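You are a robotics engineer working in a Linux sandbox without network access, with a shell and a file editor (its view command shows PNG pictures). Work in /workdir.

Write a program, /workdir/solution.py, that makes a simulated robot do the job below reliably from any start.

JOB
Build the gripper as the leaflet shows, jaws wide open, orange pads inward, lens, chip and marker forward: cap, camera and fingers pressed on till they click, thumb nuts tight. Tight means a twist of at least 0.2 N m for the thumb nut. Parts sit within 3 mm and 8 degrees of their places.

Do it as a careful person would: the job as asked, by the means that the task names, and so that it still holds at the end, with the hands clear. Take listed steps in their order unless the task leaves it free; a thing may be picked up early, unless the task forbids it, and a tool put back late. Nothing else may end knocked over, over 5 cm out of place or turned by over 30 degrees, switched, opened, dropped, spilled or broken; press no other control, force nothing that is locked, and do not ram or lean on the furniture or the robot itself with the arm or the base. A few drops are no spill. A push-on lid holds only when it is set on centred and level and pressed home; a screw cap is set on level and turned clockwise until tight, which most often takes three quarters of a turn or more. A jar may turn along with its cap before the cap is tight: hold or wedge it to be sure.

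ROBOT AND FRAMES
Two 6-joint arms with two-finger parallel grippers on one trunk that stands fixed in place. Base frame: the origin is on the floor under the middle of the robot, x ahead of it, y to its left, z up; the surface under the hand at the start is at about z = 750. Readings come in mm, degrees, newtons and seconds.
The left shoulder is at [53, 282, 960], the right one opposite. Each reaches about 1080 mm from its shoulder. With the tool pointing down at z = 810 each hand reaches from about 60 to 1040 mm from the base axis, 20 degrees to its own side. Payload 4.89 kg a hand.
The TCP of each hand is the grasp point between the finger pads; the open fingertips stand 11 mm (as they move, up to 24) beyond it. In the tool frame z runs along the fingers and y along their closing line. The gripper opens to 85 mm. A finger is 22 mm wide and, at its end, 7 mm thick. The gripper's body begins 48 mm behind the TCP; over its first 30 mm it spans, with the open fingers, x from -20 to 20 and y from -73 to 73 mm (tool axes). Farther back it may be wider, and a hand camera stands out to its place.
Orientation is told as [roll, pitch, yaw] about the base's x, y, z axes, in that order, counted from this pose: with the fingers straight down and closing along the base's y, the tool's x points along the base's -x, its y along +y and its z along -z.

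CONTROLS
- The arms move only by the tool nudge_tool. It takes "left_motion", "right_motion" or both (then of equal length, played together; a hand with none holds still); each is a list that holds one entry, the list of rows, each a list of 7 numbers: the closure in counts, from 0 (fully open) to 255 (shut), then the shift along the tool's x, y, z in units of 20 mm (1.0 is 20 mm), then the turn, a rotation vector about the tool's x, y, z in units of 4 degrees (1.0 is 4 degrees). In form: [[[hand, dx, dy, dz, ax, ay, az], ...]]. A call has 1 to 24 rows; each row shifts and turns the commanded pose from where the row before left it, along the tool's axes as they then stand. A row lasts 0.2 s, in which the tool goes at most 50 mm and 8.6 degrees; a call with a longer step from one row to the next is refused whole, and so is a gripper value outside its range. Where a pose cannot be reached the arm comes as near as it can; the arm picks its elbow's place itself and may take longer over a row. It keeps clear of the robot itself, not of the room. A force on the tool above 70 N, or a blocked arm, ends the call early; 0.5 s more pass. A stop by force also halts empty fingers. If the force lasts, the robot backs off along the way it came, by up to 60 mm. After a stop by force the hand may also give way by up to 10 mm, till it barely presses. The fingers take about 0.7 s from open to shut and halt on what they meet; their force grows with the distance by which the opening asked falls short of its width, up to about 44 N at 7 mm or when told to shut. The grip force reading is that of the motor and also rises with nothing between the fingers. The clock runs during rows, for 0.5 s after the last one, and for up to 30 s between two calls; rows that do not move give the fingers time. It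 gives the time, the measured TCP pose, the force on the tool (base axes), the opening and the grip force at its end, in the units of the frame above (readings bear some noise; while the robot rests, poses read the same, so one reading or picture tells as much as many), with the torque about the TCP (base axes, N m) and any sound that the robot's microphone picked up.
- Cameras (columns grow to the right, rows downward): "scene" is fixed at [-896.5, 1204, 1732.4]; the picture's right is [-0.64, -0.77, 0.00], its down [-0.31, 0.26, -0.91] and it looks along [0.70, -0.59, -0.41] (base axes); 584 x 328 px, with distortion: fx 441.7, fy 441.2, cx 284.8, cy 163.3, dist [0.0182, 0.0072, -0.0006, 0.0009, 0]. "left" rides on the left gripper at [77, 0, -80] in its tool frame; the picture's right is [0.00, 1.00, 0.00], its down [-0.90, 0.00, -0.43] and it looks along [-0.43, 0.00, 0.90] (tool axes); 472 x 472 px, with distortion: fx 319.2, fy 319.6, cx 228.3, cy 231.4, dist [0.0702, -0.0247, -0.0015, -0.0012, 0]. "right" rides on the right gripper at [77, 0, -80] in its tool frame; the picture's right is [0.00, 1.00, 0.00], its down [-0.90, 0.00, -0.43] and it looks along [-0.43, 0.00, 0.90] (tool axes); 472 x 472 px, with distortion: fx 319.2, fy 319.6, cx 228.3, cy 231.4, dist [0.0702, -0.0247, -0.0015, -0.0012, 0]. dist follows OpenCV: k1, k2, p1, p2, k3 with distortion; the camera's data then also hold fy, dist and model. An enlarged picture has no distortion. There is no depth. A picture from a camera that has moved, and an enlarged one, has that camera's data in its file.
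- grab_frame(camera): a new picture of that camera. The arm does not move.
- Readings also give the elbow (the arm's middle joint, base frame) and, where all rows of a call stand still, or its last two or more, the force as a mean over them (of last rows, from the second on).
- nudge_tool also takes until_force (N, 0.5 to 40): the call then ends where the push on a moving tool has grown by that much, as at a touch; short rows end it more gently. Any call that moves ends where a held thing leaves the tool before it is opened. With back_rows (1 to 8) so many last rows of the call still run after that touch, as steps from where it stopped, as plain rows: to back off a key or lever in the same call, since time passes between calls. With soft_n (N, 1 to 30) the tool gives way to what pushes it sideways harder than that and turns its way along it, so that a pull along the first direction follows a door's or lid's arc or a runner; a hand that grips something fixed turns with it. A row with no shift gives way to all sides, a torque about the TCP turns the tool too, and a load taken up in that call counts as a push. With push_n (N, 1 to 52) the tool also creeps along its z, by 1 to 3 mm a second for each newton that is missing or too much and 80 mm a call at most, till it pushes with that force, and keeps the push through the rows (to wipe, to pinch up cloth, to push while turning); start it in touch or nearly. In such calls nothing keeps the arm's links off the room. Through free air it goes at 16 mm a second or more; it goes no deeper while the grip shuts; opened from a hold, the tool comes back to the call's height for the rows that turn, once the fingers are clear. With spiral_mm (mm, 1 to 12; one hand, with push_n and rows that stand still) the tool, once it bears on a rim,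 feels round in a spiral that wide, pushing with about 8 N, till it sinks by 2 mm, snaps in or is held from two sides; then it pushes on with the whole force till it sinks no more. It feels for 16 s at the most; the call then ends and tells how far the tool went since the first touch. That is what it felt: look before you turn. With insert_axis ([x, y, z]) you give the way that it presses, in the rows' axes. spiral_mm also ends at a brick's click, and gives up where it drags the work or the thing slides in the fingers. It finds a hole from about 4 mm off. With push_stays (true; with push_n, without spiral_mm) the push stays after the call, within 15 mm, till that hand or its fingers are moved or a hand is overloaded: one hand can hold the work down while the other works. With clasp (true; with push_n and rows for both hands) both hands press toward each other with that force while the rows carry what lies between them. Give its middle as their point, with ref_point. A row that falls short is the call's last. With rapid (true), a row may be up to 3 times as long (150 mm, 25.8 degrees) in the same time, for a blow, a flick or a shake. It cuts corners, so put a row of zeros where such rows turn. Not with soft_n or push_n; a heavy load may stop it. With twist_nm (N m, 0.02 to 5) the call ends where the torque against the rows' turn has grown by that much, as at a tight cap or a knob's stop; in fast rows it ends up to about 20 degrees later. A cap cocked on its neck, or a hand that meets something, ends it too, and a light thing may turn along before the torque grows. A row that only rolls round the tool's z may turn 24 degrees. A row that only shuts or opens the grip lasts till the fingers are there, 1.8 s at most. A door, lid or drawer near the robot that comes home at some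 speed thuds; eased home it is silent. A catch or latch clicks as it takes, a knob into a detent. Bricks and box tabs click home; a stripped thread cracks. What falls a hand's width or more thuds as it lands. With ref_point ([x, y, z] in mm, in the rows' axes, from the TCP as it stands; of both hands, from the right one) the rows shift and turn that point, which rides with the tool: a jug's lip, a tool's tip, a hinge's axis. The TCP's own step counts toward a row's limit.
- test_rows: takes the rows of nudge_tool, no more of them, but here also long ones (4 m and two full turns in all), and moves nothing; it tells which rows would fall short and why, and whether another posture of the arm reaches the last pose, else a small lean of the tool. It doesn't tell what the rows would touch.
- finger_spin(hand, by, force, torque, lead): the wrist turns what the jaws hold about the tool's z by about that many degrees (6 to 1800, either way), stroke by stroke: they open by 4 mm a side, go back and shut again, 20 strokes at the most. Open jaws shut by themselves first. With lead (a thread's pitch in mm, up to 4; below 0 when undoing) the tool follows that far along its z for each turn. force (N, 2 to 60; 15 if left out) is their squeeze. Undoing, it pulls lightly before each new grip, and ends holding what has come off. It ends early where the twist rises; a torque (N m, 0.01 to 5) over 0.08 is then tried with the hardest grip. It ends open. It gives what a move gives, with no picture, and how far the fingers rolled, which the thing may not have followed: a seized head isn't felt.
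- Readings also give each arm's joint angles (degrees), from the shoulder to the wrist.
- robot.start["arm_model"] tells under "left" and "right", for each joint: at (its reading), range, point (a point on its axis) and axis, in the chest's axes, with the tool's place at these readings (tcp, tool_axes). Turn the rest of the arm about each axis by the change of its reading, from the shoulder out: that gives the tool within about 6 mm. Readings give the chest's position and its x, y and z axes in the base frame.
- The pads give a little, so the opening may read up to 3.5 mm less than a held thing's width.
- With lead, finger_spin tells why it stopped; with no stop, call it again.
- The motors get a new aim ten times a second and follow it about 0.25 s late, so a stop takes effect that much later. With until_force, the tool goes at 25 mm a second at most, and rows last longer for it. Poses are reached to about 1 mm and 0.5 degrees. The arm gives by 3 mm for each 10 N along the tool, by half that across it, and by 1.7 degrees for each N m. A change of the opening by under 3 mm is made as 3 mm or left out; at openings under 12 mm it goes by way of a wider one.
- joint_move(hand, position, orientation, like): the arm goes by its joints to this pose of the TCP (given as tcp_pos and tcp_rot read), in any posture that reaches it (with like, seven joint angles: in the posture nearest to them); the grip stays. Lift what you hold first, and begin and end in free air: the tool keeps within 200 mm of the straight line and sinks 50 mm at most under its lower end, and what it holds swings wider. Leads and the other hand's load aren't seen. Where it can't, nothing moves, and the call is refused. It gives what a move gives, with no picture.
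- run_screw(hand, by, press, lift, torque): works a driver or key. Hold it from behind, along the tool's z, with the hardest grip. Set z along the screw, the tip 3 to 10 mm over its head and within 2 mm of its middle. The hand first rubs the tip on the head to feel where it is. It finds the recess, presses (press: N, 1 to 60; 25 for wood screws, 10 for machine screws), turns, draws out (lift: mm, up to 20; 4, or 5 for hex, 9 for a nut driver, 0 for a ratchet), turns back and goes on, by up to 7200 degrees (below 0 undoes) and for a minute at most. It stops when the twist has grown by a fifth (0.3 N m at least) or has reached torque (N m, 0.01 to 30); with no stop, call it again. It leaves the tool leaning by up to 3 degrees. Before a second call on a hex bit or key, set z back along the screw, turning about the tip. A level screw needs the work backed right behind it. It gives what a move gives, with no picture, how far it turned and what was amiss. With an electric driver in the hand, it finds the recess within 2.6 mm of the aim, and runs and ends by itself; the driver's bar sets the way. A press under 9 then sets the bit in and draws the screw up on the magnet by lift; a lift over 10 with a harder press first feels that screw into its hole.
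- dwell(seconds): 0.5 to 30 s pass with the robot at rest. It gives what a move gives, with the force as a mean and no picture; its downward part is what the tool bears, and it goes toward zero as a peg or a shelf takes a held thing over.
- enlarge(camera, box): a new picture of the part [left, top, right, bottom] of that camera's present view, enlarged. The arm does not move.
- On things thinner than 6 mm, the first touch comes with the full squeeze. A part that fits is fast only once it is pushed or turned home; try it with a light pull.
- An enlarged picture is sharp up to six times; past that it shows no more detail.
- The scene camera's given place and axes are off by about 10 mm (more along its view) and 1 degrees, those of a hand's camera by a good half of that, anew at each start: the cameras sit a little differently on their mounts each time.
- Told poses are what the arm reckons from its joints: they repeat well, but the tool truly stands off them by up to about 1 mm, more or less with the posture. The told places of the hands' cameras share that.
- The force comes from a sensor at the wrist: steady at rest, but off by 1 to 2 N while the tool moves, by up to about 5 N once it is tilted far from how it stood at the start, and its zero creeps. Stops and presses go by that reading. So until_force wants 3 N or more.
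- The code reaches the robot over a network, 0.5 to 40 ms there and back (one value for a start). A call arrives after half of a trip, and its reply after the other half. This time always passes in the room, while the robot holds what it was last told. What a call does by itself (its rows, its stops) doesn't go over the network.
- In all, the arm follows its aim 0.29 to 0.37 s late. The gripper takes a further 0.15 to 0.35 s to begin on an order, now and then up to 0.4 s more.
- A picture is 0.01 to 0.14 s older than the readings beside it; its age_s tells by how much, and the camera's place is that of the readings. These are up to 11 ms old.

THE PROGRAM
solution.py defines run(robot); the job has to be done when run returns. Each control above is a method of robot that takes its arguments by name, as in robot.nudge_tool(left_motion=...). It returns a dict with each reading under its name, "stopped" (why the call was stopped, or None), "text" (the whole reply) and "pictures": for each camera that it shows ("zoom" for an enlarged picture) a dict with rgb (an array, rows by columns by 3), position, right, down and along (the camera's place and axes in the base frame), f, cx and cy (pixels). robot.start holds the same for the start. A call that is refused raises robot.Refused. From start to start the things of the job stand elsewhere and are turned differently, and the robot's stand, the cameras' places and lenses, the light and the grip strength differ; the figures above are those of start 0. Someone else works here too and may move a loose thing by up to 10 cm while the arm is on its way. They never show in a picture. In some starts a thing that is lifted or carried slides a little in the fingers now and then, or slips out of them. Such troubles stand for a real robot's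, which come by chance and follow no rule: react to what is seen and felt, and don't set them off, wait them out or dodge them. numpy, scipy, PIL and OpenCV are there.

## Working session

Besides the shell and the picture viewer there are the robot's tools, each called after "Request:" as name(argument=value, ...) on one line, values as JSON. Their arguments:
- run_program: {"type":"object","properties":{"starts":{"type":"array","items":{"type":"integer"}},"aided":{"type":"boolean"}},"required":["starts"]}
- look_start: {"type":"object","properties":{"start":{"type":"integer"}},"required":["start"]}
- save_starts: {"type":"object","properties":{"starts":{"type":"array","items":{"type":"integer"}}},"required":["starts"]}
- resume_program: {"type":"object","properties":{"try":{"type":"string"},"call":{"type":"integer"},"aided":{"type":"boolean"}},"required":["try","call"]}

Start 0 reads:
clock: 0.0
left_tcp_pos: [585.2, 256.9, 1008.4]
left_tcp_rot: [0.0, 0.0, 0.0]
left_ft_force: [0.0, 0.0, 0.0]
left_moment: [0.0, 0.0, 0.0]
left_gripper_width: 85.1
left_finger_force: 0.1
left_joint angles: [3.1, 8.6, 0.0, 100.8, 109.4, 90.0, 3.1]
left_elbow: [123.1, 410.0, 1380.2]
right_tcp_pos: [674.8, -232.9, 1040.3]
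right_tcp_rot: [0.0, 0.0, 0.0]
right_ft_force: [0.0, 0.0, 0.0]
right_moment: [0.0, 0.0, 0.0]
right_gripper_width: 85.1
right_finger_force: 0.2
right_joint angles: [4.9, 19.8, 0.0, 81.6, 101.4, 90.0, 4.9]
right_elbow: [203.1, -401.2, 1360.0]
chest position: [0.1, 0.2, 959.8]
chest axes: [[1.0, -0.0002, 0.0], [0.0002, 1.0, 0.0], [0.0, 0.0, 1.0]]
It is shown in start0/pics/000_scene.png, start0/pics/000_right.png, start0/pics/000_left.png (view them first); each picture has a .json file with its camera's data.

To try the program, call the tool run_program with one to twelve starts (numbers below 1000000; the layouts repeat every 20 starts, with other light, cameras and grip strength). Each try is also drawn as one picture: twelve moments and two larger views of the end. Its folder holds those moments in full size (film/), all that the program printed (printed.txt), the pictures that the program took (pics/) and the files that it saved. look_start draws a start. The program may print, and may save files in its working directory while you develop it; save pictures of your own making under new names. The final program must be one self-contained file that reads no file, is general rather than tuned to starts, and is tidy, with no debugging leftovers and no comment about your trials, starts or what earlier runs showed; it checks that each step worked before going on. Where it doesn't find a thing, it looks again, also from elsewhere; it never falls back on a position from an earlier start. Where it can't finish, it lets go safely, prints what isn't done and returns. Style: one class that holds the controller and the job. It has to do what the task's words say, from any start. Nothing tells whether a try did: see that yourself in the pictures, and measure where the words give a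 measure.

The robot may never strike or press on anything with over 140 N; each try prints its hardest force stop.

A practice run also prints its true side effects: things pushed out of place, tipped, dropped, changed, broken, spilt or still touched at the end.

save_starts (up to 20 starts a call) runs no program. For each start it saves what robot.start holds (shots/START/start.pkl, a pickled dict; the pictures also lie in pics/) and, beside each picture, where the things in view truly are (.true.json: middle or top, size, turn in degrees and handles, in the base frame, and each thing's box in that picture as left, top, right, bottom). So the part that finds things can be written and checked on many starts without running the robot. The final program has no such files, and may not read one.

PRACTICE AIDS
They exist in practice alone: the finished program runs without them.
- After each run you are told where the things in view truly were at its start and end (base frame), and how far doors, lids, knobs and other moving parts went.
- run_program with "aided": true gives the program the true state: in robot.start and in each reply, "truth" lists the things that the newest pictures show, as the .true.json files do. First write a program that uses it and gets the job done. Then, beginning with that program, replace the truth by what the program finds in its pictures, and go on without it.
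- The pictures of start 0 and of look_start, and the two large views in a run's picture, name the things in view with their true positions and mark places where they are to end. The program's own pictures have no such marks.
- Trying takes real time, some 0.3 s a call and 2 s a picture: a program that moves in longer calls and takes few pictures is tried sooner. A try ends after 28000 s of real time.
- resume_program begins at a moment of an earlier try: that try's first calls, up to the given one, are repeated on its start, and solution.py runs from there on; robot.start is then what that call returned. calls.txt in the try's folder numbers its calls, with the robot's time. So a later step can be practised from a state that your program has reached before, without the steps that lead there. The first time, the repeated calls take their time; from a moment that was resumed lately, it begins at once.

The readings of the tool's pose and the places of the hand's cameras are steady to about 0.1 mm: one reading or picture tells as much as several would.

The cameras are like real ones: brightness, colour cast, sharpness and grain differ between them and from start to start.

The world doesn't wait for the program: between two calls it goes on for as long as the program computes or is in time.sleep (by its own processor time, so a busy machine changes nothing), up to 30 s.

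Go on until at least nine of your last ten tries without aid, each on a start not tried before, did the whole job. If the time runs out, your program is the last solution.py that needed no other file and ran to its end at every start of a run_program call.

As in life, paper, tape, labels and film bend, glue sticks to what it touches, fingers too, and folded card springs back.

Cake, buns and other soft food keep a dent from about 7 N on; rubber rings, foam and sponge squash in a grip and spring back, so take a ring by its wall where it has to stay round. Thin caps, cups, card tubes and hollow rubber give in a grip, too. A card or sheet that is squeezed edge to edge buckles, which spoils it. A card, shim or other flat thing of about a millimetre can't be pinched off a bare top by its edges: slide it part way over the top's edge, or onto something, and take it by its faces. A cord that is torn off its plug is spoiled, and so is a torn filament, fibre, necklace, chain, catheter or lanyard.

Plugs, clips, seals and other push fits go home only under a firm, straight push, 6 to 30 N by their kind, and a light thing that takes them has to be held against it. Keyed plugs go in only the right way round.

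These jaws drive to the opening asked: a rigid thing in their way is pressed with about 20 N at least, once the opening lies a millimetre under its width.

```bash
cd /workdir; ls -laR . | head -50; cat start0/pics/*.json; nproc; free -g; python3 -V
```

```text
.:
total 16
drwxr-xr-x  4 agent agent 4096 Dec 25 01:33 .
drwxr-xr-x 22 root  root  4096 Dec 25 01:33 ..
drwxr-xr-x  2 agent agent 4096 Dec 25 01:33 pics
drwxr-xr-x  3 agent agent 4096 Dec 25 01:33 start0

./pics:
total 8
drwxr-xr-x 2 agent agent 4096 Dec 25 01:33 .
drwxr-xr-x 4 agent agent 4096 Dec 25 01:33 ..

./start0:
total 12
drwxr-xr-x 3 agent agent 4096 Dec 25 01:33 .
drwxr-xr-x 4 agent agent 4096 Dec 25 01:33 ..
drwxr-xr-x 2 agent agent 4096 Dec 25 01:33 pics

./start0/pics:
total 972
drwxr-xr-x 2 agent agent   4096 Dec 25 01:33 .
drwxr-xr-x 3 agent agent   4096 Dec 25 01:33 ..
-rw-r--r-- 1 agent agent    274 Jan  1  1970 000_left.json
-rw-r--r-- 1 agent agent 313362 Jan  1  1970 000_left.png
-rw-r--r-- 1 agent agent    275 Jan  1  1970 000_right.json
-rw-r--r-- 1 agent agent 343720 Jan  1  1970 000_right.png
-rw-r--r-- 1 agent agent    276 Jan  1  1970 000_scene.json
-rw-r--r-- 1 agent agent 312797 Jan  1  1970 000_scene.png
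{"position": [507.9, 257.6, 1088.4], "right": [-0.0008, 1.0, -0.0006], "down": [0.9027, 0.001, 0.4304], "along": [0.4304, -0.0002, -0.9027], "f": 319.2, "cx": 228.3, "cy": 231.4, "fy": 319.6, "dist": [0.0702, -0.0247, -0.0015, -0.0012, 0], "model": "radial", "age_s": 0.046}{"position": [597.4, -233.0, 1120.2], "right": [-0.0007, 1.0, -0.0001], "down": [0.9027, 0.0007, 0.4304], "along": [0.4304, 0.0002, -0.9027], "f": 319.2, "cx": 228.3, "cy": 231.4, "fy": 319.6, "dist": [0.0702, -0.0247, -0.0015, -0.0012, 0], "model": "radial", "age_s": 0.041}{"position": [-896.5, 1204.0, 1732.4], "right": [-0.6428, -0.766, 0.0], "down": [-0.3106, 0.2607, -0.9141], "along": [0.7002, -0.5876, -0.4055], "f": 441.7, "cx": 284.8, "cy": 163.3, "fy": 441.2, "dist": [0.0182, 0.0072, -0.0006, 0.0009, 0], "model": "radial", "age_s": 0.034}2
               total        used        free      shared  buff/cache   available
Mem:               3           0           3           0           0           3
Swap:              0           0           0
Python 3.13.15
```

View /workdir/start0/pics/000_scene.png

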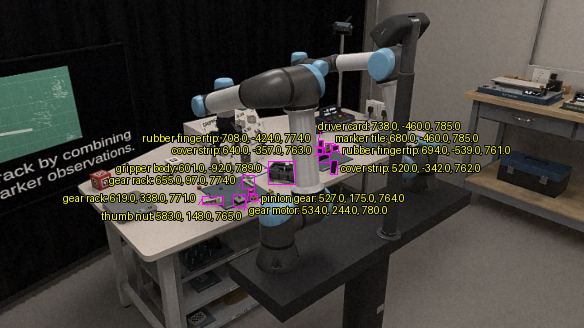

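View /workdir/start0/pics/000_right.png

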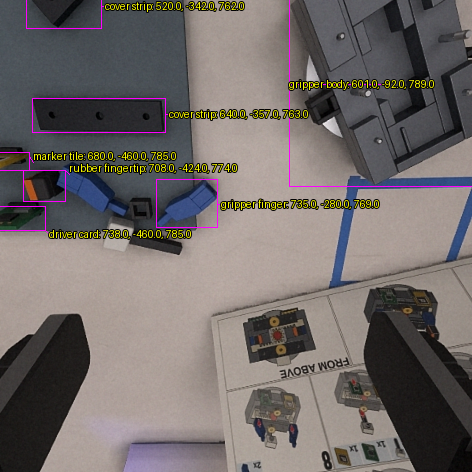

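View /workdir/start0/pics/000_left.png

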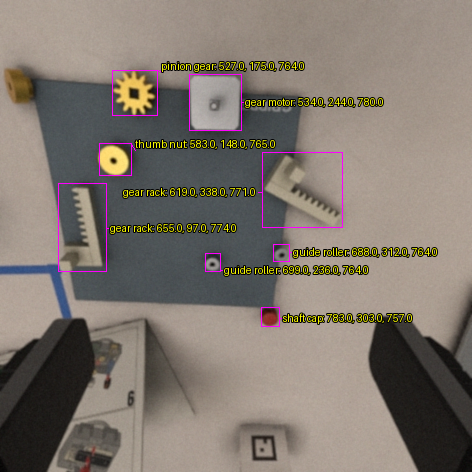

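Request:
save_starts(starts=[0,1,2,3,4,5,6,7,8,9,10,11,12,13,14,15,16,17,18,19])

```text
shots/0: start.pkl, pics/000_scene.true.json, pics/000_right.true.json, pics/000_left.true.json
shots/1: start.pkl, pics/000_scene.true.json, pics/000_right.true.json, pics/000_left.true.json
shots/2: start.pkl, pics/000_scene.true.json, pics/000_right.true.json, pics/000_left.true.json
shots/3: start.pkl, pics/000_scene.true.json, pics/000_right.true.json, pics/000_left.true.json
shots/4: start.pkl, pics/000_scene.true.json, pics/000_right.true.json, pics/000_left.true.json
shots/5: start.pkl, pics/000_scene.true.json, pics/000_right.true.json, pics/000_left.true.json
shots/6: start.pkl, pics/000_scene.true.json, pics/000_right.true.json, pics/000_left.true.json
shots/7: start.pkl, pics/000_scene.true.json, pics/000_right.true.json, pics/000_left.true.json
shots/8: start.pkl, pics/000_scene.true.json, pics/000_right.true.json, pics/000_left.true.json
shots/9: start.pkl, pics/000_scene.true.json, pics/000_right.true.json, pics/000_left.true.json
shots/10: start.pkl, pics/000_scene.true.json, pics/000_right.true.json, pics/000_left.true.json
shots/11: start.pkl, pics/000_scene.true.json, pics/000_right.true.json, pics/000_left.true.json
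shots/12: start.pkl, pics/000_scene.true.json, pics/000_right.true.json, pics/000_left.true.json
shots/13: start.pkl, pics/000_scene.true.json, pics/000_right.true.json, pics/000_left.true.json
shots/14: start.pkl, pics/000_scene.true.json, pics/000_right.true.json, pics/000_left.true.json
shots/15: start.pkl, pics/000_scene.true.json, pics/000_right.true.json, pics/000_left.true.json
shots/16: start.pkl, pics/000_scene.true.json, pics/000_right.true.json, pics/000_left.true.json
shots/17: start.pkl, pics/000_scene.true.json, pics/000_right.true.json, pics/000_left.true.json
shots/18: start.pkl, pics/000_scene.true.json, pics/000_right.true.json, pics/000_left.true.json
shots/19: start.pkl, pics/000_scene.true.json, pics/000_right.true.json, pics/000_left.true.json
```

Request:
look_start(start=1)

```text
clock: 0.0
left_tcp_pos: [606.1, 445.1, 1016.3]
left_tcp_rot: [0.0, 0.0, 0.0]
left_ft_force: [0.0, 0.0, 0.0]
left_moment: [0.0, 0.0, 0.0]
left_gripper_width: 85.1
left_finger_force: 0.1
left_joint angles: [-16.9, 7.8, 0.0, 100.5, 108.2, 90.0, -16.9]
left_elbow: [117.0, 430.0, 1381.1]
right_tcp_pos: [557.6, -61.0, 1048.8]
right_tcp_rot: [0.1, 0.0, 0.0]
right_ft_force: [0.0, 0.0, 0.0]
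right_moment: [0.0, 0.0, 0.0]
right_gripper_width: 85.1
right_finger_force: 0.2
right_joint angles: [23.2, 15.6, 0.0, 86.0, 101.6, 89.9, 23.1]
right_elbow: [162.1, -369.0, 1368.9]
chest position: [-0.1, 0.1, 960.1]
chest axes: [[1.0, -0.0002, 0.0], [0.0002, 1.0, 0.0], [0.0, 0.0, 1.0]]
pictures: runs/002_start1/pics/000_scene.png, runs/002_start1/pics/000_right.png, runs/002_start1/pics/000_left.png
```

```bash
cd /workdir; ls shots/0 shots/0/pics; cat shots/0/pics/*.true.json; python3 -c "
import pickle
d=pickle.load(open('shots/0/start.pkl','rb'))
for k,v in d.items():
    if k=='pictures':
        for c,p in v.items(): print(c,{a:(b if a!='rgb' else b.shape) for a,b in p.items()})
    else: print(k,':',v)
"; pip list 2>/dev/null
```

```text
shots/0:
pics
start.pkl

shots/0/pics:
000_left.json
000_left.png
000_left.true.json
000_right.json
000_right.png
000_right.true.json
000_scene.json
000_scene.png
000_scene.true.json
{"time_s": 0.0, "things": [{"name": "gripper body", "centre": [601.0, -92.0, 789.0], "size": [170.0, 142.0, 78.0], "yaw": -150.0, "tilt": 0, "foot_top_z": [750.0, 828.0]}, {"name": "gear motor", "centre": [534.0, 244.0, 780.0], "size": [42.0, 42.0, 45.0], "yaw": 178.0, "tilt": 0, "foot_top_z": [758.0, 803.0], "box": [189, 74, 241, 130]}, {"name": "pinion gear", "centre": [527.0, 175.0, 764.0], "size": [35.0, 35.0, 12.0], "yaw": -8.0, "tilt": 0, "foot_top_z": [758.0, 770.0], "box": [112, 70, 157, 115]}, {"name": "gear rack", "centre": [619.0, 338.0, 771.0], "size": [89.0, 37.0, 32.0], "yaw": -121.0, "tilt": 8, "foot_top_z": [748.0, 794.0], "box": [262, 152, 342, 227]}, {"name": "guide roller", "centre": [688.0, 312.0, 764.0], "size": [16.0, 15.0, 12.0], "yaw": 37.0, "tilt": 0, "foot_top_z": [758.0, 770.0], "box": [273, 244, 289, 261]}, {"name": "cover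 strip", "centre": [520.0, -342.0, 762.0], "size": [120.0, 28.0, 10.0], "yaw": 129.0, "tilt": 8, "foot_top_z": [750.0, 773.0]}, {"name": "rubber fingertip", "centre": [694.0, -539.0, 761.0], "size": [20.0, 23.0, 32.0], "yaw": -173.0, "tilt": 90, "foot_top_z": [750.0, 773.0]}, {"name": "gear rack", "centre": [655.0, 97.0, 774.0], "size": [89.0, 37.0, 32.0], "yaw": -2.0, "tilt": 0, "foot_top_z": [758.0, 790.0], "box": [58, 183, 106, 271]}, {"name": "guide roller", "centre": [699.0, 236.0, 764.0], "size": [16.0, 15.0, 12.0], "yaw": -94.0, "tilt": 0, "foot_top_z": [758.0, 770.0], "box": [205, 253, 220, 271]}, {"name": "cover strip", "centre": [640.0, -357.0, 763.0], "size": [120.0, 28.0, 10.0], "yaw": -90.0, "tilt": 0, "foot_top_z": [758.0, 768.0]}, {"name": "rubber fingertip", "centre": [708.0, -424.0, 774.0], "size": [20.0, 23.0, 32.0], "yaw": 92.0, "tilt": 0, "foot_top_z": [758.0, 790.0]}, {"name": "marker tile", "centre": [680.0, -460.0, 785.0], "size": [40.0, 4.0, 54.0], "yaw": -90.0, "tilt": 0, "foot_top_z": [758.0, 812.0]}, {"name": "driver card", "centre": [738.0, -460.0, 785.0], "size": [40.0, 7.0, 54.0], "yaw": -90.0, "tilt": 0, "foot_top_z": [758.0, 812.0]}, {"name": "shaft cap", "centre": [783.0, 303.0, 757.0], "size": [21.0, 21.0, 14.0], "yaw": 153.0, "tilt": 0, "foot_top_z": [750.0, 764.0], "box": [261, 307, 279, 326]}, {"name": "thumb nut", "centre": [583.0, 148.0, 765.0], "size": [27.0, 27.0, 15.0], "yaw": -106.0, "tilt": 0, "foot_top_z": [758.0, 773.0], "box": [99, 143, 131, 175]}, {"name": "gripper finger", "centre": [735.0, -280.0, 769.0], "size": [28.0, 22.0, 72.0], "yaw": 41.0, "tilt": 90, "foot_top_z": [758.0, 780.0]}]}{"time_s": 0.0, "things": [{"name": "gripper body", "centre": [601.0, -92.0, 789.0], "size": [170.0, 142.0, 78.0], "yaw": -150.0, "tilt":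 0, "foot_top_z": [750.0, 828.0], "box": [289, -20, 478, 186]}, {"name": "gear motor", "centre": [534.0, 244.0, 780.0], "size": [42.0, 42.0, 45.0], "yaw": 178.0, "tilt": 0, "foot_top_z": [758.0, 803.0]}, {"name": "pinion gear", "centre": [527.0, 175.0, 764.0], "size": [35.0, 35.0, 12.0], "yaw": -8.0, "tilt": 0, "foot_top_z": [758.0, 770.0]}, {"name": "gear rack", "centre": [619.0, 338.0, 771.0], "size": [89.0, 37.0, 32.0], "yaw": -121.0, "tilt": 8, "foot_top_z": [748.0, 794.0]}, {"name": "guide roller", "centre": [688.0, 312.0, 764.0], "size": [16.0, 15.0, 12.0], "yaw": 37.0, "tilt": 0, "foot_top_z": [758.0, 770.0]}, {"name": "cover strip", "centre": [520.0, -342.0, 762.0], "size": [120.0, 28.0, 10.0], "yaw": 129.0, "tilt": 8, "foot_top_z": [750.0, 773.0], "box": [26, -19, 101, 28]}, {"name": "rubber fingertip", "centre": [694.0, -539.0, 761.0], "size": [20.0, 23.0, 32.0], "yaw": -173.0, "tilt": 90, "foot_top_z": [750.0, 773.0]}, {"name": "gear rack", "centre": [655.0, 97.0, 774.0], "size": [89.0, 37.0, 32.0], "yaw": -2.0, "tilt": 0, "foot_top_z": [758.0, 790.0]}, {"name": "guide roller", "centre": [699.0, 236.0, 764.0], "size": [16.0, 15.0, 12.0], "yaw": -94.0, "tilt": 0, "foot_top_z": [758.0, 770.0]}, {"name": "cover strip", "centre": [640.0, -357.0, 763.0], "size": [120.0, 28.0, 10.0], "yaw": -90.0, "tilt": 0, "foot_top_z": [758.0, 768.0], "box": [32, 98, 165, 132]}, {"name": "rubber fingertip", "centre": [708.0, -424.0, 774.0], "size": [20.0, 23.0, 32.0], "yaw": 92.0, "tilt": 0, "foot_top_z": [758.0, 790.0], "box": [23, 170, 65, 201]}, {"name": "marker tile", "centre": [680.0, -460.0, 785.0], "size": [40.0, 4.0, 54.0], "yaw": -90.0, "tilt": 0, "foot_top_z": [758.0, 812.0], "box": [-19, 152, 29, 170]}, {"name": "driver card", "centre": [738.0, -460.0, 785.0], "size":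 [40.0, 7.0, 54.0], "yaw": -90.0, "tilt": 0, "foot_top_z": [758.0, 812.0], "box": [-19, 206, 45, 230]}, {"name": "shaft cap", "centre": [783.0, 303.0, 757.0], "size": [21.0, 21.0, 14.0], "yaw": 153.0, "tilt": 0, "foot_top_z": [750.0, 764.0]}, {"name": "thumb nut", "centre": [583.0, 148.0, 765.0], "size": [27.0, 27.0, 15.0], "yaw": -106.0, "tilt": 0, "foot_top_z": [758.0, 773.0]}, {"name": "gripper finger", "centre": [735.0, -280.0, 769.0], "size": [28.0, 22.0, 72.0], "yaw": 41.0, "tilt": 90, "foot_top_z": [758.0, 780.0], "box": [156, 179, 217, 227]}]}{"time_s": 0.0, "things": [{"name": "gripper body", "centre": [601.0, -92.0, 789.0], "size": [170.0, 142.0, 78.0], "yaw": -150.0, "tilt": 0, "foot_top_z": [750.0, 828.0], "box": [268, 161, 295, 184]}, {"name": "gear motor", "centre": [534.0, 244.0, 780.0], "size": [42.0, 42.0, 45.0], "yaw": 178.0, "tilt": 0, "foot_top_z": [758.0, 803.0], "box": [233, 194, 245, 206]}, {"name": "pinion gear", "centre": [527.0, 175.0, 764.0], "size": [35.0, 35.0, 12.0], "yaw": -8.0, "tilt": 0, "foot_top_z": [758.0, 770.0], "box": [250, 194, 257, 200]}, {"name": "gear rack", "centre": [619.0, 338.0, 771.0], "size": [89.0, 37.0, 32.0], "yaw": -121.0, "tilt": 8, "foot_top_z": [748.0, 794.0], "box": [202, 196, 223, 204]}, {"name": "guide roller", "centre": [688.0, 312.0, 764.0], "size": [16.0, 15.0, 12.0], "yaw": 37.0, "tilt": 0, "foot_top_z": [758.0, 770.0]}, {"name": "cover strip", "centre": [520.0, -342.0, 762.0], "size": [120.0, 28.0, 10.0], "yaw": 129.0, "tilt": 8, "foot_top_z": [750.0, 773.0], "box": [330, 160, 337, 174]}, {"name": "rubber fingertip", "centre": [694.0, -539.0, 761.0], "size": [20.0, 23.0, 32.0], "yaw": -173.0, "tilt": 90, "foot_top_z": [750.0, 773.0], "box": [332, 145, 338, 151]}, {"name": "gear rack", "centre": [655.0, 97.0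, 774.0], "size": [89.0, 37.0, 32.0], "yaw": -2.0, "tilt": 0, "foot_top_z": [758.0, 790.0], "box": [242, 175, 254, 188]}, {"name": "guide roller", "centre": [699.0, 236.0, 764.0], "size": [16.0, 15.0, 12.0], "yaw": -94.0, "tilt": 0, "foot_top_z": [758.0, 770.0]}, {"name": "cover strip", "centre": [640.0, -357.0, 763.0], "size": [120.0, 28.0, 10.0], "yaw": -90.0, "tilt": 0, "foot_top_z": [758.0, 768.0], "box": [318, 154, 329, 162]}, {"name": "rubber fingertip", "centre": [708.0, -424.0, 774.0], "size": [20.0, 23.0, 32.0], "yaw": 92.0, "tilt": 0, "foot_top_z": [758.0, 790.0], "box": [317, 147, 322, 153]}, {"name": "marker tile", "centre": [680.0, -460.0, 785.0], "size": [40.0, 4.0, 54.0], "yaw": -90.0, "tilt": 0, "foot_top_z": [758.0, 812.0], "box": [325, 143, 331, 153]}, {"name": "driver card", "centre": [738.0, -460.0, 785.0], "size": [40.0, 7.0, 54.0], "yaw": -90.0, "tilt": 0, "foot_top_z": [758.0, 812.0], "box": [318, 140, 323, 148]}, {"name": "shaft cap", "centre": [783.0, 303.0, 757.0], "size": [21.0, 21.0, 14.0], "yaw": 153.0, "tilt": 0, "foot_top_z": [750.0, 764.0]}, {"name": "thumb nut", "centre": [583.0, 148.0, 765.0], "size": [27.0, 27.0, 15.0], "yaw": -106.0, "tilt": 0, "foot_top_z": [758.0, 773.0], "box": [248, 188, 254, 193]}, {"name": "gripper finger", "centre": [735.0, -280.0, 769.0], "size": [28.0, 22.0, 72.0], "yaw": 41.0, "tilt": 90, "foot_top_z": [758.0, 780.0]}]}stopped : None
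text : clock: 0.0
left_tcp_pos: [585.2, 256.9, 1008.4]
left_tcp_rot: [0.0, 0.0, 0.0]
left_ft_force: [0.0, 0.0, 0.0]
left_moment: [0.0, 0.0, 0.0]
left_gripper_width: 85.1
left_finger_force: 0.1
left_joint angles: [3.1, 8.6, 0.0, 100.8, 109.4, 90.0, 3.1]
left_elbow: [123.1, 410.0, 1380.2]
right_tcp_pos: [674.8, -232.9, 1040.3]
right_tcp_rot: [0.0, 0.0, 0.0]
right_ft_force: [0.0, 0.0, 0.0]
right_moment: [0.0, 0.0, 0.0]
right_gripper_width: 85.1
right_finger_force: 0.2
right_joint angles: [4.9, 19.8, 0.0, 81.6, 101.4, 90.0, 4.9]
right_elbow: [203.1, -401.2, 1360.0]
chest position: [0.1, 0.2, 959.8]
chest axes: [[1.0, -0.0002, 0.0], [0.0002, 1.0, 0.0], [0.0, 0.0, 1.0]]
clock : 0.0
left_tcp_pos : [585.2, 256.9, 1008.4]
left_tcp_rot : [0.0, 0.0, 0.0]
left_ft_force : [0.0, 0.0, 0.0]
left_moment : [0.0, 0.0, 0.0]
left_gripper_width : 85.1
left_finger_force : 0.1
left_joint angles : [3.1, 8.6, 0.0, 100.8, 109.4, 90.0, 3.1]
left_elbow : [123.1, 410.0, 1380.2]
right_tcp_pos : [674.8, -232.9, 1040.3]
right_tcp_rot : [0.0, 0.0, 0.0]
right_ft_force : [0.0, 0.0, 0.0]
right_moment : [0.0, 0.0, 0.0]
right_gripper_width : 85.1
right_finger_force : 0.2
right_joint angles : [4.9, 19.8, 0.0, 81.6, 101.4, 90.0, 4.9]
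right_elbow : [203.1, -401.2, 1360.0]
chest position : [0.1, 0.2, 959.8]
chest axes : [[1.0, -0.0002, 0.0], [0.0002, 1.0, 0.0], [0.0, 0.0, 1.0]]
scene {'position': array([-896.5, 1204. , 1732.4]), 'right': array([-0.6428, -0.766 ,  0.    ]), 'down': array([-0.3106,  0.2607, -0.9141]), 'along': array([ 0.7002, -0.5876, -0.4055]), 'f': 441.7, 'cx': 284.8, 'cy': 163.3, 'fy': 441.2, 'dist': array([ 0.0182,  0.0072, -0.0006,  0.0009,  0.    ]), 'model': 'radial', 'age_s': 0.034, 'rgb': (328, 584, 3)}
right {'position': array([ 597.4, -233. , 1120.2]), 'right': array([-7.e-04,  1.e+00, -1.e-04]), 'down': array([9.027e-01, 7.000e-04, 4.304e-01]), 'along': array([ 4.304e-01,  2.000e-04, -9.027e-01]), 'f': 319.2, 'cx': 228.3, 'cy': 231.4, 'fy': 319.6, 'dist': array([ 0.0702, -0.0247, -0.0015, -0.0012,  0.    ]), 'model': 'radial', 'age_s': 0.041, 'rgb': (472, 472, 3)}
left {'position': array([ 507.9,  257.6, 1088.4]), 'right': array([-8.e-04,  1.e+00, -6.e-04]), 'down': array([0.9027, 0.001 , 0.4304]), 'along': array([ 4.304e-01, -2.000e-04, -9.027e-01]), 'f': 319.2, 'cx': 228.3, 'cy': 231.4, 'fy': 319.6, 'dist': array([ 0.0702, -0.0247, -0.0015, -0.0012,  0.    ]), 'model': 'radial', 'age_s': 0.046, 'rgb': (472, 472, 3)}
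arm_model : {'left': {'at': [3.11, 8.56, 0.0, 100.78, 109.36, 89.97, 3.1], 'range': [[-170.0, 170.0], [-95.0, 112.0], [0.0, 0.0], [2.0, 164.0], [-66.0, 273.0], [-170.0, 170.0], [-175.0, 175.0]], 'point': [[60.0, 420.0, 0.0], [52.5, 282.2, 0.0], [52.5, 282.2, 0.0], [122.8, 409.6, 420.3], [492.1, 389.5, 290.4], [485.2, 262.7, 290.4], [585.1, 257.2, 190.4]], 'axis': [[0.0, 0.0, -1.0], [0.0543, 0.9985, 0.0], [0.0, 0.0, 0.0], [0.0543, 0.9985, 0.0], [-0.0543, -0.9985, 0.0], [0.9985, -0.0543, 0.0002], [-0.0002, 0.0006, 1.0]], 'slides': [False, False, False, False, False, False, False], 'tcp': [585.1, 257.1, 48.4], 'tool_axes': [[-1.0, 0.0002, -0.0002], [0.0002, 1.0, -0.0006], [0.0002, -0.0006, -1.0]]}, 'right': {'at': [4.89, 19.82, 0.0, 81.55, 101.38, 90.0, 4.91], 'range': [[-170.0, 170.0], [-95.0, 112.0], [0.0, 0.0], [2.0, 164.0], [-66.0, 273.0], [-170.0, 170.0], [-175.0, 175.0]], 'point': [[60.0, -420.0, 0.0], [48.2, -282.5, 0.0], [48.2, -282.5, 0.0], [203.0, -400.7, 399.8], [585.9, -368.0, 322.5], [575.1, -241.4, 322.5], [674.7, -232.9, 222.5]], 'axis': [[0.0, 0.0, 1.0], [-0.0852, 0.9964, 0.0], [0.0, 0.0, 0.0], [-0.0852, 0.9964, 0.0], [0.0852, -0.9964, 0.0], [-0.9964, -0.0852, -0.0001], [0.0001, -0.0001, -1.0]], 'slides': [False, False, False, False, False, False, False], 'tcp': [674.7, -232.9, 80.5], 'tool_axes': [[-1.0, 0.0003, -0.0001], [0.0003, 1.0, -0.0001], [0.0001, -0.0001, -1.0]]}}
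```

View /workdir/runs/002_start1/pics/000_right.png

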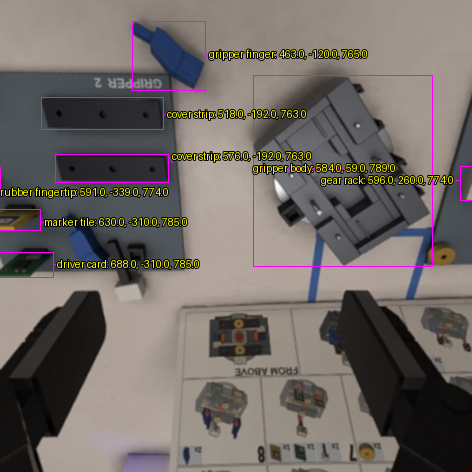

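View /workdir/runs/002_start1/pics/000_left.png

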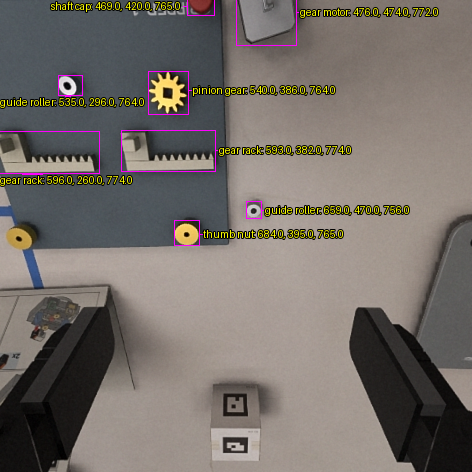

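```bash
cd /workdir; mkdir -p dev; cat > dev/base.py <<'EOF'
import numpy as np, json, pickle
from scipy.spatial.transform import Rotation as Rot
R0=np.diag([-1.,1.,-1.])
def rpy2R(r): return Rot.from_euler('xyz',r,degrees=True).as_matrix()@R0
def R2rpy(R): return Rot.from_matrix(R@R0.T).as_euler('xyz',degrees=True)
class B:
    def __init__(s,robot):
        s.r=robot; s.last=robot.start
        s.grip={'left':0,'right':0}
    def pose(s,h):
        return np.array(s.last[h+'_tcp_pos'],float), rpy2R(s.last[h+'_tcp_rot'])
    def rows(s,h,p,R,step=45,astep=8,g=None):
        p0,R0_=s.pose(h)
        rv=Rot.from_matrix(R0_.T@R).as_rotvec()
        n=int(max(1,np.ceil(np.linalg.norm(p-p0)/step),np.ceil(np.degrees(np.linalg.norm(rv))/astep)))
        out=[];Rc=R0_
        for i in range(n):
            d=Rc.T@((p-p0)/n)/20
            out.append([s.grip[h] if g is None else g,*d.tolist(),*(np.degrees(rv)/n/4).tolist()])
            Rc=Rc@Rot.from_rotvec(rv/n).as_matrix()
        return out
    def go(s,h,p,rpy,**kw):
        rows=s.rows(h,np.array(p,float),rpy2R(rpy))
        for i in range(0,len(rows),24):
            s.last=s.r.nudge_tool(**{h+'_motion':[rows[i:i+24]]},**kw)
        return s.last
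EOF
cat dev/base.py > solution.py; cat >> solution.py <<'EOF'
def run(robot):
    b=B(robot)
    print(json.dumps(robot.start.get('truth')))
    r=b.go('right',[880,-60,950],[0,25,0]); print(r['text']); print(r.keys()); print(r['pictures'].keys())
    r=robot.grab_frame(camera='right'); print(r['text']); print(r.keys())
    for y in (0,157,314):
        for x in (0,157,314):
            r=robot.enlarge(camera='right',box=[x,y,x+158,y+158])
    print(r['text']); print({k:(v if k!='rgb' else v.shape) for k,v in r['pictures']['zoom'].items()})
    r=robot.enlarge(camera='scene',box=[190,120,360,230])
    b.go('right',[650,-380,1000],[0,25,0]); r=robot.grab_frame(camera='right');print(json.dumps(r.get('truth')))
    b.go('left',[650,230,1000],[0,25,0]); r=robot.grab_frame(camera='left');print(json.dumps(r.get('truth')))
EOF
```

```text
(no output)
```

Request:
run_program(starts=[0], aided=true)

```text
start 0: the program ran to its end; ended at 7 s after 16 calls; force stops 0; side effects: none; picture: runs/003_start0/film.png
truly, at the start (base frame, mm): gripper body middle [601.0, -92.0, 789.0], turned -150.0 degrees; gear motor middle [534.0, 244.0, 780.0], turned 178.0 degrees; pinion gear middle [527.0, 175.0, 764.0], turned -8.0 degrees; gear rack middle [619.0, 338.0, 771.0], turned -121.0 degrees; guide roller middle [688.0, 312.0, 764.0], turned 37.0 degrees; cover strip middle [520.0, -342.0, 762.0], turned 129.0 degrees; rubber fingertip middle [694.0, -539.0, 761.0], turned -173.0 degrees; gear rack middle [655.0, 97.0, 774.0], turned -2.0 degrees; guide roller middle [699.0, 236.0, 764.0], turned -94.0 degrees; cover strip middle [640.0, -357.0, 763.0], turned -90.0 degrees; rubber fingertip middle [708.0, -424.0, 774.0], turned 92.0 degrees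; marker tile middle [680.0, -460.0, 785.0], turned -90.0 degrees; driver card middle [738.0, -460.0, 785.0], turned -90.0 degrees; shaft cap middle [783.0, 303.0, 757.0], turned 153.0 degrees; thumb nut middle [583.0, 148.0, 765.0], turned -106.0 degrees; gripper finger middle [735.0, -280.0, 769.0], turned 41.0 degrees
truly, at the end (base frame, mm): gripper body middle [601.0, -92.0, 789.0], turned -150.0 degrees; gear motor middle [534.0, 244.0, 780.0], turned 178.0 degrees; pinion gear middle [527.0, 175.0, 764.0], turned -8.0 degrees; gear rack middle [619.0, 338.0, 771.0], turned -121.0 degrees; guide roller middle [688.0, 312.0, 764.0], turned 37.0 degrees; cover strip middle [520.0, -342.0, 762.0], turned 129.0 degrees; rubber fingertip middle [694.0, -539.0, 761.0], turned -173.0 degrees; gear rack middle [655.0, 97.0, 774.0], turned -2.0 degrees; guide roller middle [699.0, 236.0, 764.0], turned -94.0 degrees; cover strip middle [640.0, -357.0, 763.0], turned -90.0 degrees; rubber fingertip middle [708.0, -424.0, 774.0], turned 92.0 degrees; marker tile middle [680.0, -460.0, 785.0], turned -90.0 degrees; driver card middle [738.0, -460.0, 785.0], turned -90.0 degrees; shaft cap middle [783.0, 303.0, 757.0], turned 153.0 degrees; thumb nut middle [583.0, 148.0, 765.0], turned -106.0 degrees; gripper finger middle [735.0, -280.0, 769.0], turned 41.0 degrees
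ze": [27.0, 27.0, 15.0], "yaw": -106.0, "tilt": 0, "foot_top_z": [758.0, 773.0]}, {"name": "gripper finger", "centre": [735.0, -280.0, 769.0], "size": [28.0, 22.0, 72.0], "yaw": 41.0, "tilt": 90, "foot_top_z": [758.0, 780.0]}]
[{"name": "gripper body", "centre": [601.0, -92.0, 789.0], "size": [170.0, 142.0, 78.0], "yaw": -150.0, "tilt": 0, "foot_top_z": [750.0, 828.0]}, {"name": "gear motor", "centre": [534.0, 244.0, 780.0], "size": [42.0, 42.0, 45.0], "yaw": 178.0, "tilt": 0, "foot_top_z": [758.0, 803.0]}, {"name": "pinion gear", "centre": [527.0, 175.0, 764.0], "size": [35.0, 35.0, 12.0], "yaw": -8.0, "tilt": 0, "foot_top_z": [758.0, 770.0]}, {"name": "gear rack", "centre": [619.0, 338.0, 771.0], "size": [89.0, 37.0, 32.0], "yaw": -121.0, "tilt": 8, "foot_top_z": [748.0, 794.0]}, {"name": "guide roller", "centre": [688.0, 312.0, 764.0], "size": [16.0, 15.0, 12.0], "yaw": 37.0, "tilt": 0, "foot_top_z": [758.0, 770.0]}, {"name": "cover strip", "centre": [520.0, -342.0, 762.0], "size": [120.0, 28.0, 10.0], "yaw": 129.0, "tilt": 8, "foot_top_z": [750.0, 773.0]}, {"name": "rubber fingertip", "centre": [694.0, -539.0, 761.0], "size": [20.0, 23.0, 32.0], "yaw": -173.0, "tilt": 90, "foot_top_z": [750.0, 773.0]}, {"name": "gear rack", "centre": [655.0, 97.0, 774.0], "size": [89.0, 37.0, 32.0], "yaw": -2.0, "tilt": 0, "foot_top_z": [758.0, 790.0]}, {"name": "guide roller", "centre": [699.0, 236.0, 764.0], "size": [16.0, 15.0, 12.0], "yaw": -94.0, "tilt": 0, "foot_top_z": [758.0, 770.0]}, {"name": "cover strip", "centre": [640.0, -357.0, 763.0], "size": [120.0, 28.0, 10.0], "yaw": -90.0, "tilt": 0, "foot_top_z": [758.0, 768.0]}, {"name": "rubber fingertip", "centre": [708.0, -424.0, 774.0], "size": [20.0, 23.0, 32.0], "yaw": 92.0, "tilt": 0, "foot_top_z": [758.0, 790.0]}, {"name":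 "marker tile", "centre": [680.0, -460.0, 785.0], "size": [40.0, 4.0, 54.0], "yaw": -90.0, "tilt": 0, "foot_top_z": [758.0, 812.0]}, {"name": "driver card", "centre": [738.0, -460.0, 785.0], "size": [40.0, 7.0, 54.0], "yaw": -90.0, "tilt": 0, "foot_top_z": [758.0, 812.0]}, {"name": "shaft cap", "centre": [783.0, 303.0, 757.0], "size": [21.0, 21.0, 14.0], "yaw": 153.0, "tilt": 0, "foot_top_z": [750.0, 764.0]}, {"name": "thumb nut", "centre": [583.0, 148.0, 765.0], "size": [27.0, 27.0, 15.0], "yaw": -106.0, "tilt": 0, "foot_top_z": [758.0, 773.0]}, {"name": "gripper finger", "centre": [735.0, -280.0, 769.0], "size": [28.0, 22.0, 72.0], "yaw": 41.0, "tilt": 90, "foot_top_z": [758.0, 780.0]}]
```

```bash
cd /workdir; ls -R runs/003_start0; cut -c1-600 runs/003_start0/printed.txt; cat runs/003_start0/calls.txt
```

```text
runs/003_start0:
calls.txt
film
film.png
pics
printed.txt
solution.py

runs/003_start0/film:
00_0s.png
01_0s.png
02_0s.png
03_7s.png
04_7s.png
05_7s.png
06_7s.png
07_7s.png
08_7s.png
09_7s.png
10_7s.png
11_7s.png

runs/003_start0/pics:
000_left.json
000_left.png
000_right.json
000_right.png
000_scene.json
000_scene.png
002_right.json
002_right.png
003_zoom.json
003_zoom.png
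004_zoom.json
004_zoom.png
005_zoom.json
005_zoom.png
006_zoom.json
006_zoom.png
007_zoom.json
007_zoom.png
008_zoom.json
008_zoom.png
009_zoom.json
009_zoom.png
010_zoom.json
010_zoom.png
011_zoom.json
011_zoom.png
012_zoom.json
012_zoom.png
014_right.json
014_right.png
017_left.json
017_left.png
[{"name": "gripper body", "centre": [601.0, -92.0, 789.0], "size": [170.0, 142.0, 78.0], "yaw": -150.0, "tilt": 0, "foot_top_z": [750.0, 828.0]}, {"name": "gear motor", "centre": [534.0, 244.0, 780.0], "size": [42.0, 42.0, 45.0], "yaw": 178.0, "tilt": 0, "foot_top_z": [758.0, 803.0]}, {"name": "pinion gear", "centre": [527.0, 175.0, 764.0], "size": [35.0, 35.0, 12.0], "yaw": -8.0, "tilt": 0, "foot_top_z": [758.0, 770.0]}, {"name": "gear rack", "centre": [619.0, 338.0, 771.0], "size": [89.0, 37.0, 32.0], "yaw": -121.0, "tilt": 8, "foot_top_z": [748.0, 794.0]}, {"name": "guide roller", "centre":
clock: 2.0
left_tcp_pos: [585.4, 257.0, 1008.3]
left_tcp_rot: [0.0, 0.0, 0.0]
left_ft_force: [0.7, 0.1, 0.4]
left_moment: [-0.01, 0.12, 0.0]
left_gripper_width: 85.1
left_finger_force: 0.0
left_joint angles: [3.1, 8.6, 0.0, 100.8, 109.4, 90.0, 3.1]
left_elbow: [123.1, 410.0, 1380.2]
right_tcp_pos: [811.8, -117.2, 979.5]
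right_tcp_rot: [0.1, 16.4, 0.1]
right_ft_force: [-0.8, 0.2, 1.4]
right_moment: [-0.04, -0.18, 0.02]
right_gripper_width: 85.1
right_finger_force: 0.0
right_joint angles: [11.4, 68.3, 0.0, 3.6, 55.8, 86.7, 10.9]
right_elbow: [445.9, -335.0, 1116.9]
right hand out of reach, approached as far as the arm can: row 5 (row 5: joint 3 at its end (1 is at the shoulder); short by 14.0 mm and 1.0 degrees)
right joints allow a turn about the tool's z of: [160.0, -180.0]
chest position: [0.2, 0.2, 959.8]
chest axes: [[1.0, 0.0001, -0.0001], [-0.0001, 1.0, 0.0], [0.0001, 0.0, 1.0]]
dict_keys(['stopped', 'text', 'clock', 'left_tcp_pos', 'left_tcp_rot', 'left_ft_force', 'left_moment', 'left_gripper_width', 'left_finger_force', 'left_joint angles', 'left_elbow', 'right_tcp_pos', 'right_tcp_rot', 'right_ft_force', 'right_moment', 'right_gripper_width', 'right_finger_force', 'right_joint angles', 'right_elbow', 'right hand out of reach, approached as far as the arm can', "right joints allow a turn about the tool's z of", 'chest position', 'chest axes', 'truth', 'pictures'])
dict_keys([])
taken
dict_keys(['stopped', 'text', 'taken', 'truth', 'pictures'])
3.08 times; it has an f, cx and cy of its own
{'position': array([ 759.8, -118. , 1077.9]), 'right': array([-0.0018,  1.    ,  0.0025]), 'down': array([0.9875, 0.0015, 0.1573]), 'along': array([ 0.1573,  0.0027, -0.9875]), 'f': 983.8, 'cx': -257.1, 'cy': -247.7, 'age_s': 0.02, 'rgb': (472, 472, 3)}
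[{"name": "gripper body", "centre": [601.0, -92.0, 789.0], "size": [170.0, 142.0, 78.0], "yaw": -150.0, "tilt": 0, "foot_top_z": [750.0, 828.0]}, {"name": "gear motor", "centre": [534.0, 244.0, 780.0], "size": [42.0, 42.0, 45.0], "yaw": 178.0, "tilt": 0, "foot_top_z": [758.0, 803.0]}, {"name": "pinion gear", "centre": [527.0, 175.0, 764.0], "size": [35.0, 35.0, 12.0], "yaw": -8.0, "tilt": 0, "foot_top_z": [758.0, 770.0]}, {"name": "gear rack", "centre": [619.0, 338.0, 771.0], "size": [89.0, 37.0, 32.0], "yaw": -121.0, "tilt": 8, "foot_top_z": [748.0, 794.0]}, {"name": "guide roller", "centre":
[{"name": "gripper body", "centre": [601.0, -92.0, 789.0], "size": [170.0, 142.0, 78.0], "yaw": -150.0, "tilt": 0, "foot_top_z": [750.0, 828.0]}, {"name": "gear motor", "centre": [534.0, 244.0, 780.0], "size": [42.0, 42.0, 45.0], "yaw": 178.0, "tilt": 0, "foot_top_z": [758.0, 803.0]}, {"name": "pinion gear", "centre": [527.0, 175.0, 764.0], "size": [35.0, 35.0, 12.0], "yaw": -8.0, "tilt": 0, "foot_top_z": [758.0, 770.0]}, {"name": "gear rack", "centre": [619.0, 338.0, 771.0], "size": [89.0, 37.0, 32.0], "yaw": -121.0, "tilt": 8, "foot_top_z": [748.0, 794.0]}, {"name": "guide roller", "centre":
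1 2.0 s nudge_tool
2 2.0 s grab_frame
3 2.1 s enlarge
4 2.1 s enlarge
5 2.2 s enlarge
6 2.2 s enlarge
7 2.3 s enlarge
8 2.4 s enlarge
9 2.4 s enlarge
10 2.5 s enlarge
11 2.5 s enlarge
12 2.5 s enlarge
13 4.9 s nudge_tool
14 4.9 s grab_frame
15 6.6 s nudge_tool
16 6.6 s grab_frame
```

View /workdir/runs/003_start0/film.png

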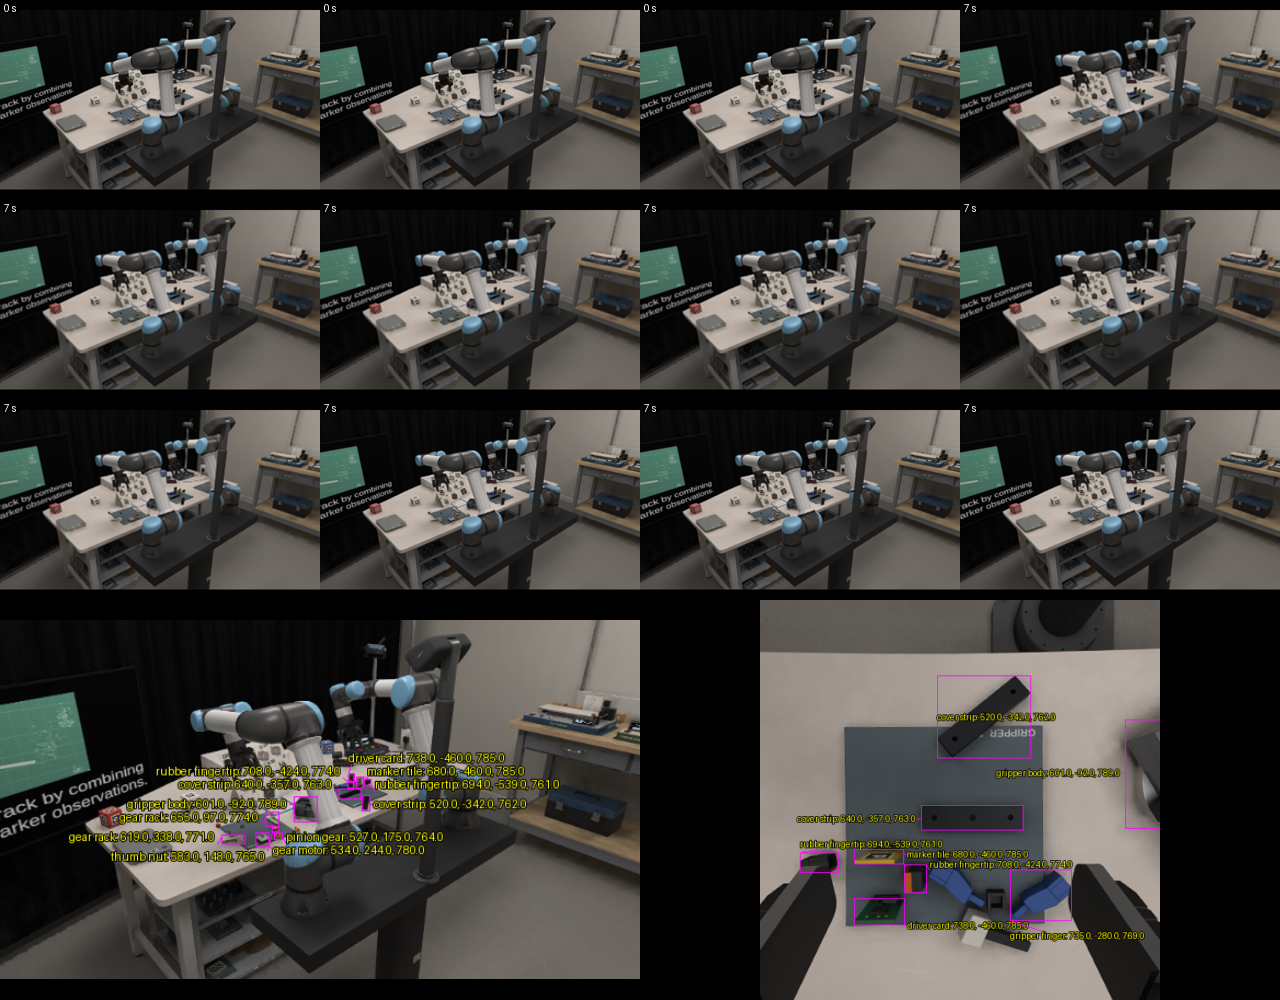

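View /workdir/runs/003_start0/pics/002_right.png

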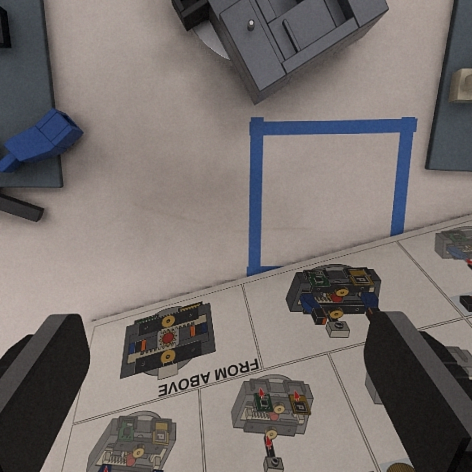

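View /workdir/runs/003_start0/pics/012_zoom.png

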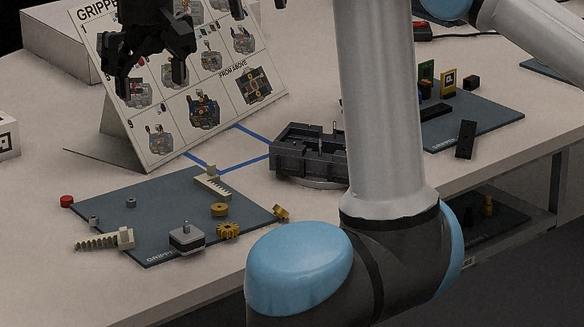

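View /workdir/runs/003_start0/pics/017_left.png

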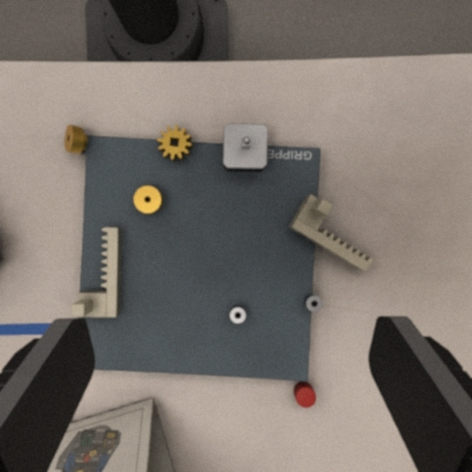

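```bash
cd /workdir; cat dev/base.py > solution.py; cat >> solution.py <<'EOF'
def run(robot):
    b=B(robot)
    b.go('left',[600,400,1050],[0,0,0])
    r=b.go('right',[720,-50,1080],[0,-15,0]); print(r['text'])
    r=robot.grab_frame(camera='right')
    for y in (130,230,330):
        for x in (70,180,290):
            r=robot.enlarge(camera='right',box=[x,y,x+130,y+130])
EOF
```

```text
(no output)
```

Request:
run_program(starts=[0], aided=true)

```text
start 0: the program ran to its end; ended at 4 s after 12 calls; force stops 0; side effects: none; picture: runs/004_start0/film.png
truly, at the start (base frame, mm): gripper body middle [601.0, -92.0, 789.0], turned -150.0 degrees; gear motor middle [534.0, 244.0, 780.0], turned 178.0 degrees; pinion gear middle [527.0, 175.0, 764.0], turned -8.0 degrees; gear rack middle [619.0, 338.0, 771.0], turned -121.0 degrees; guide roller middle [688.0, 312.0, 764.0], turned 37.0 degrees; cover strip middle [520.0, -342.0, 762.0], turned 129.0 degrees; rubber fingertip middle [694.0, -539.0, 761.0], turned -173.0 degrees; gear rack middle [655.0, 97.0, 774.0], turned -2.0 degrees; guide roller middle [699.0, 236.0, 764.0], turned -94.0 degrees; cover strip middle [640.0, -357.0, 763.0], turned -90.0 degrees; rubber fingertip middle [708.0, -424.0, 774.0], turned 92.0 degrees; marker tile middle [680.0, -460.0, 785.0], turned -90.0 degrees; driver card middle [738.0, -460.0, 785.0], turned -90.0 degrees; shaft cap middle [783.0, 303.0, 757.0], turned 153.0 degrees; thumb nut middle [583.0, 148.0, 765.0], turned -106.0 degrees; gripper finger middle [735.0, -280.0, 769.0], turned 41.0 degrees
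truly, at the end (base frame, mm): gripper body middle [601.0, -92.0, 789.0], turned -150.0 degrees; gear motor middle [534.0, 244.0, 780.0], turned 178.0 degrees; pinion gear middle [527.0, 175.0, 764.0], turned -8.0 degrees; gear rack middle [619.0, 338.0, 771.0], turned -121.0 degrees; guide roller middle [688.0, 312.0, 764.0], turned 37.0 degrees; cover strip middle [520.0, -342.0, 762.0], turned 129.0 degrees; rubber fingertip middle [694.0, -539.0, 761.0], turned -173.0 degrees; gear rack middle [655.0, 97.0, 774.0], turned -2.0 degrees; guide roller middle [699.0, 236.0, 764.0], turned -94.0 degrees; cover strip middle [640.0, -357.0, 763.0], turned -90.0 degrees; rubber fingertip middle [708.0, -424.0, 774.0], turned 92.0 degrees; marker tile middle [680.0, -460.0, 785.0], turned -90.0 degrees; driver card middle [738.0, -460.0, 785.0], turned -90.0 degrees; shaft cap middle [783.0, 303.0, 757.0], turned 153.0 degrees; thumb nut middle [583.0, 148.0, 765.0], turned -106.0 degrees; gripper finger middle [735.0, -280.0, 769.0], turned 41.0 degrees
clock: 3.1
left_tcp_pos: [599.7, 400.5, 1049.9]
left_tcp_rot: [0.0, 0.0, 0.0]
left_ft_force: [0.8, -0.1, 0.1]
left_moment: [0.0, 0.14, 0.01]
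left_gripper_width: 85.1
left_finger_force: 0.1
left_joint angles: [-12.3, 5.7, 0.0, 97.8, 103.4, 90.0, -12.3]
left_elbow: [102.2, 422.0, 1382.9]
right_tcp_pos: [719.8, -49.7, 1079.6]
right_tcp_rot: [0.0, -14.8, -0.3]
right_ft_force: [0.4, 0.1, -0.6]
right_moment: [-0.01, 0.01, 0.0]
right_gripper_width: 85.1
right_finger_force: 0.1
right_joint angles: [20.8, 28.7, 0.0, 67.7, 110.2, 95.2, 20.4]
right_elbow: [248.0, -341.0, 1333.2]
right joints allow a turn about the tool's z of: [150.0, -190.0]
chest position: [0.1, 0.2, 959.8]
chest axes: [[1.0, 0.0001, 0.0], [-0.0001, 1.0, 0.0001], [0.0, -0.0001, 1.0]]
```

```bash
cd /workdir; ls runs/004_start0/pics | head -8; python3 -c "
from PIL import Image
Image.open('runs/004_start0/pics/003_right.png').rotate(180).resize((944,944),Image.LANCZOS).save('pics/a.png')"
```

```text
000_left.json
000_left.png
000_right.json
000_right.png
000_scene.json
000_scene.png
003_right.json
003_right.png
```

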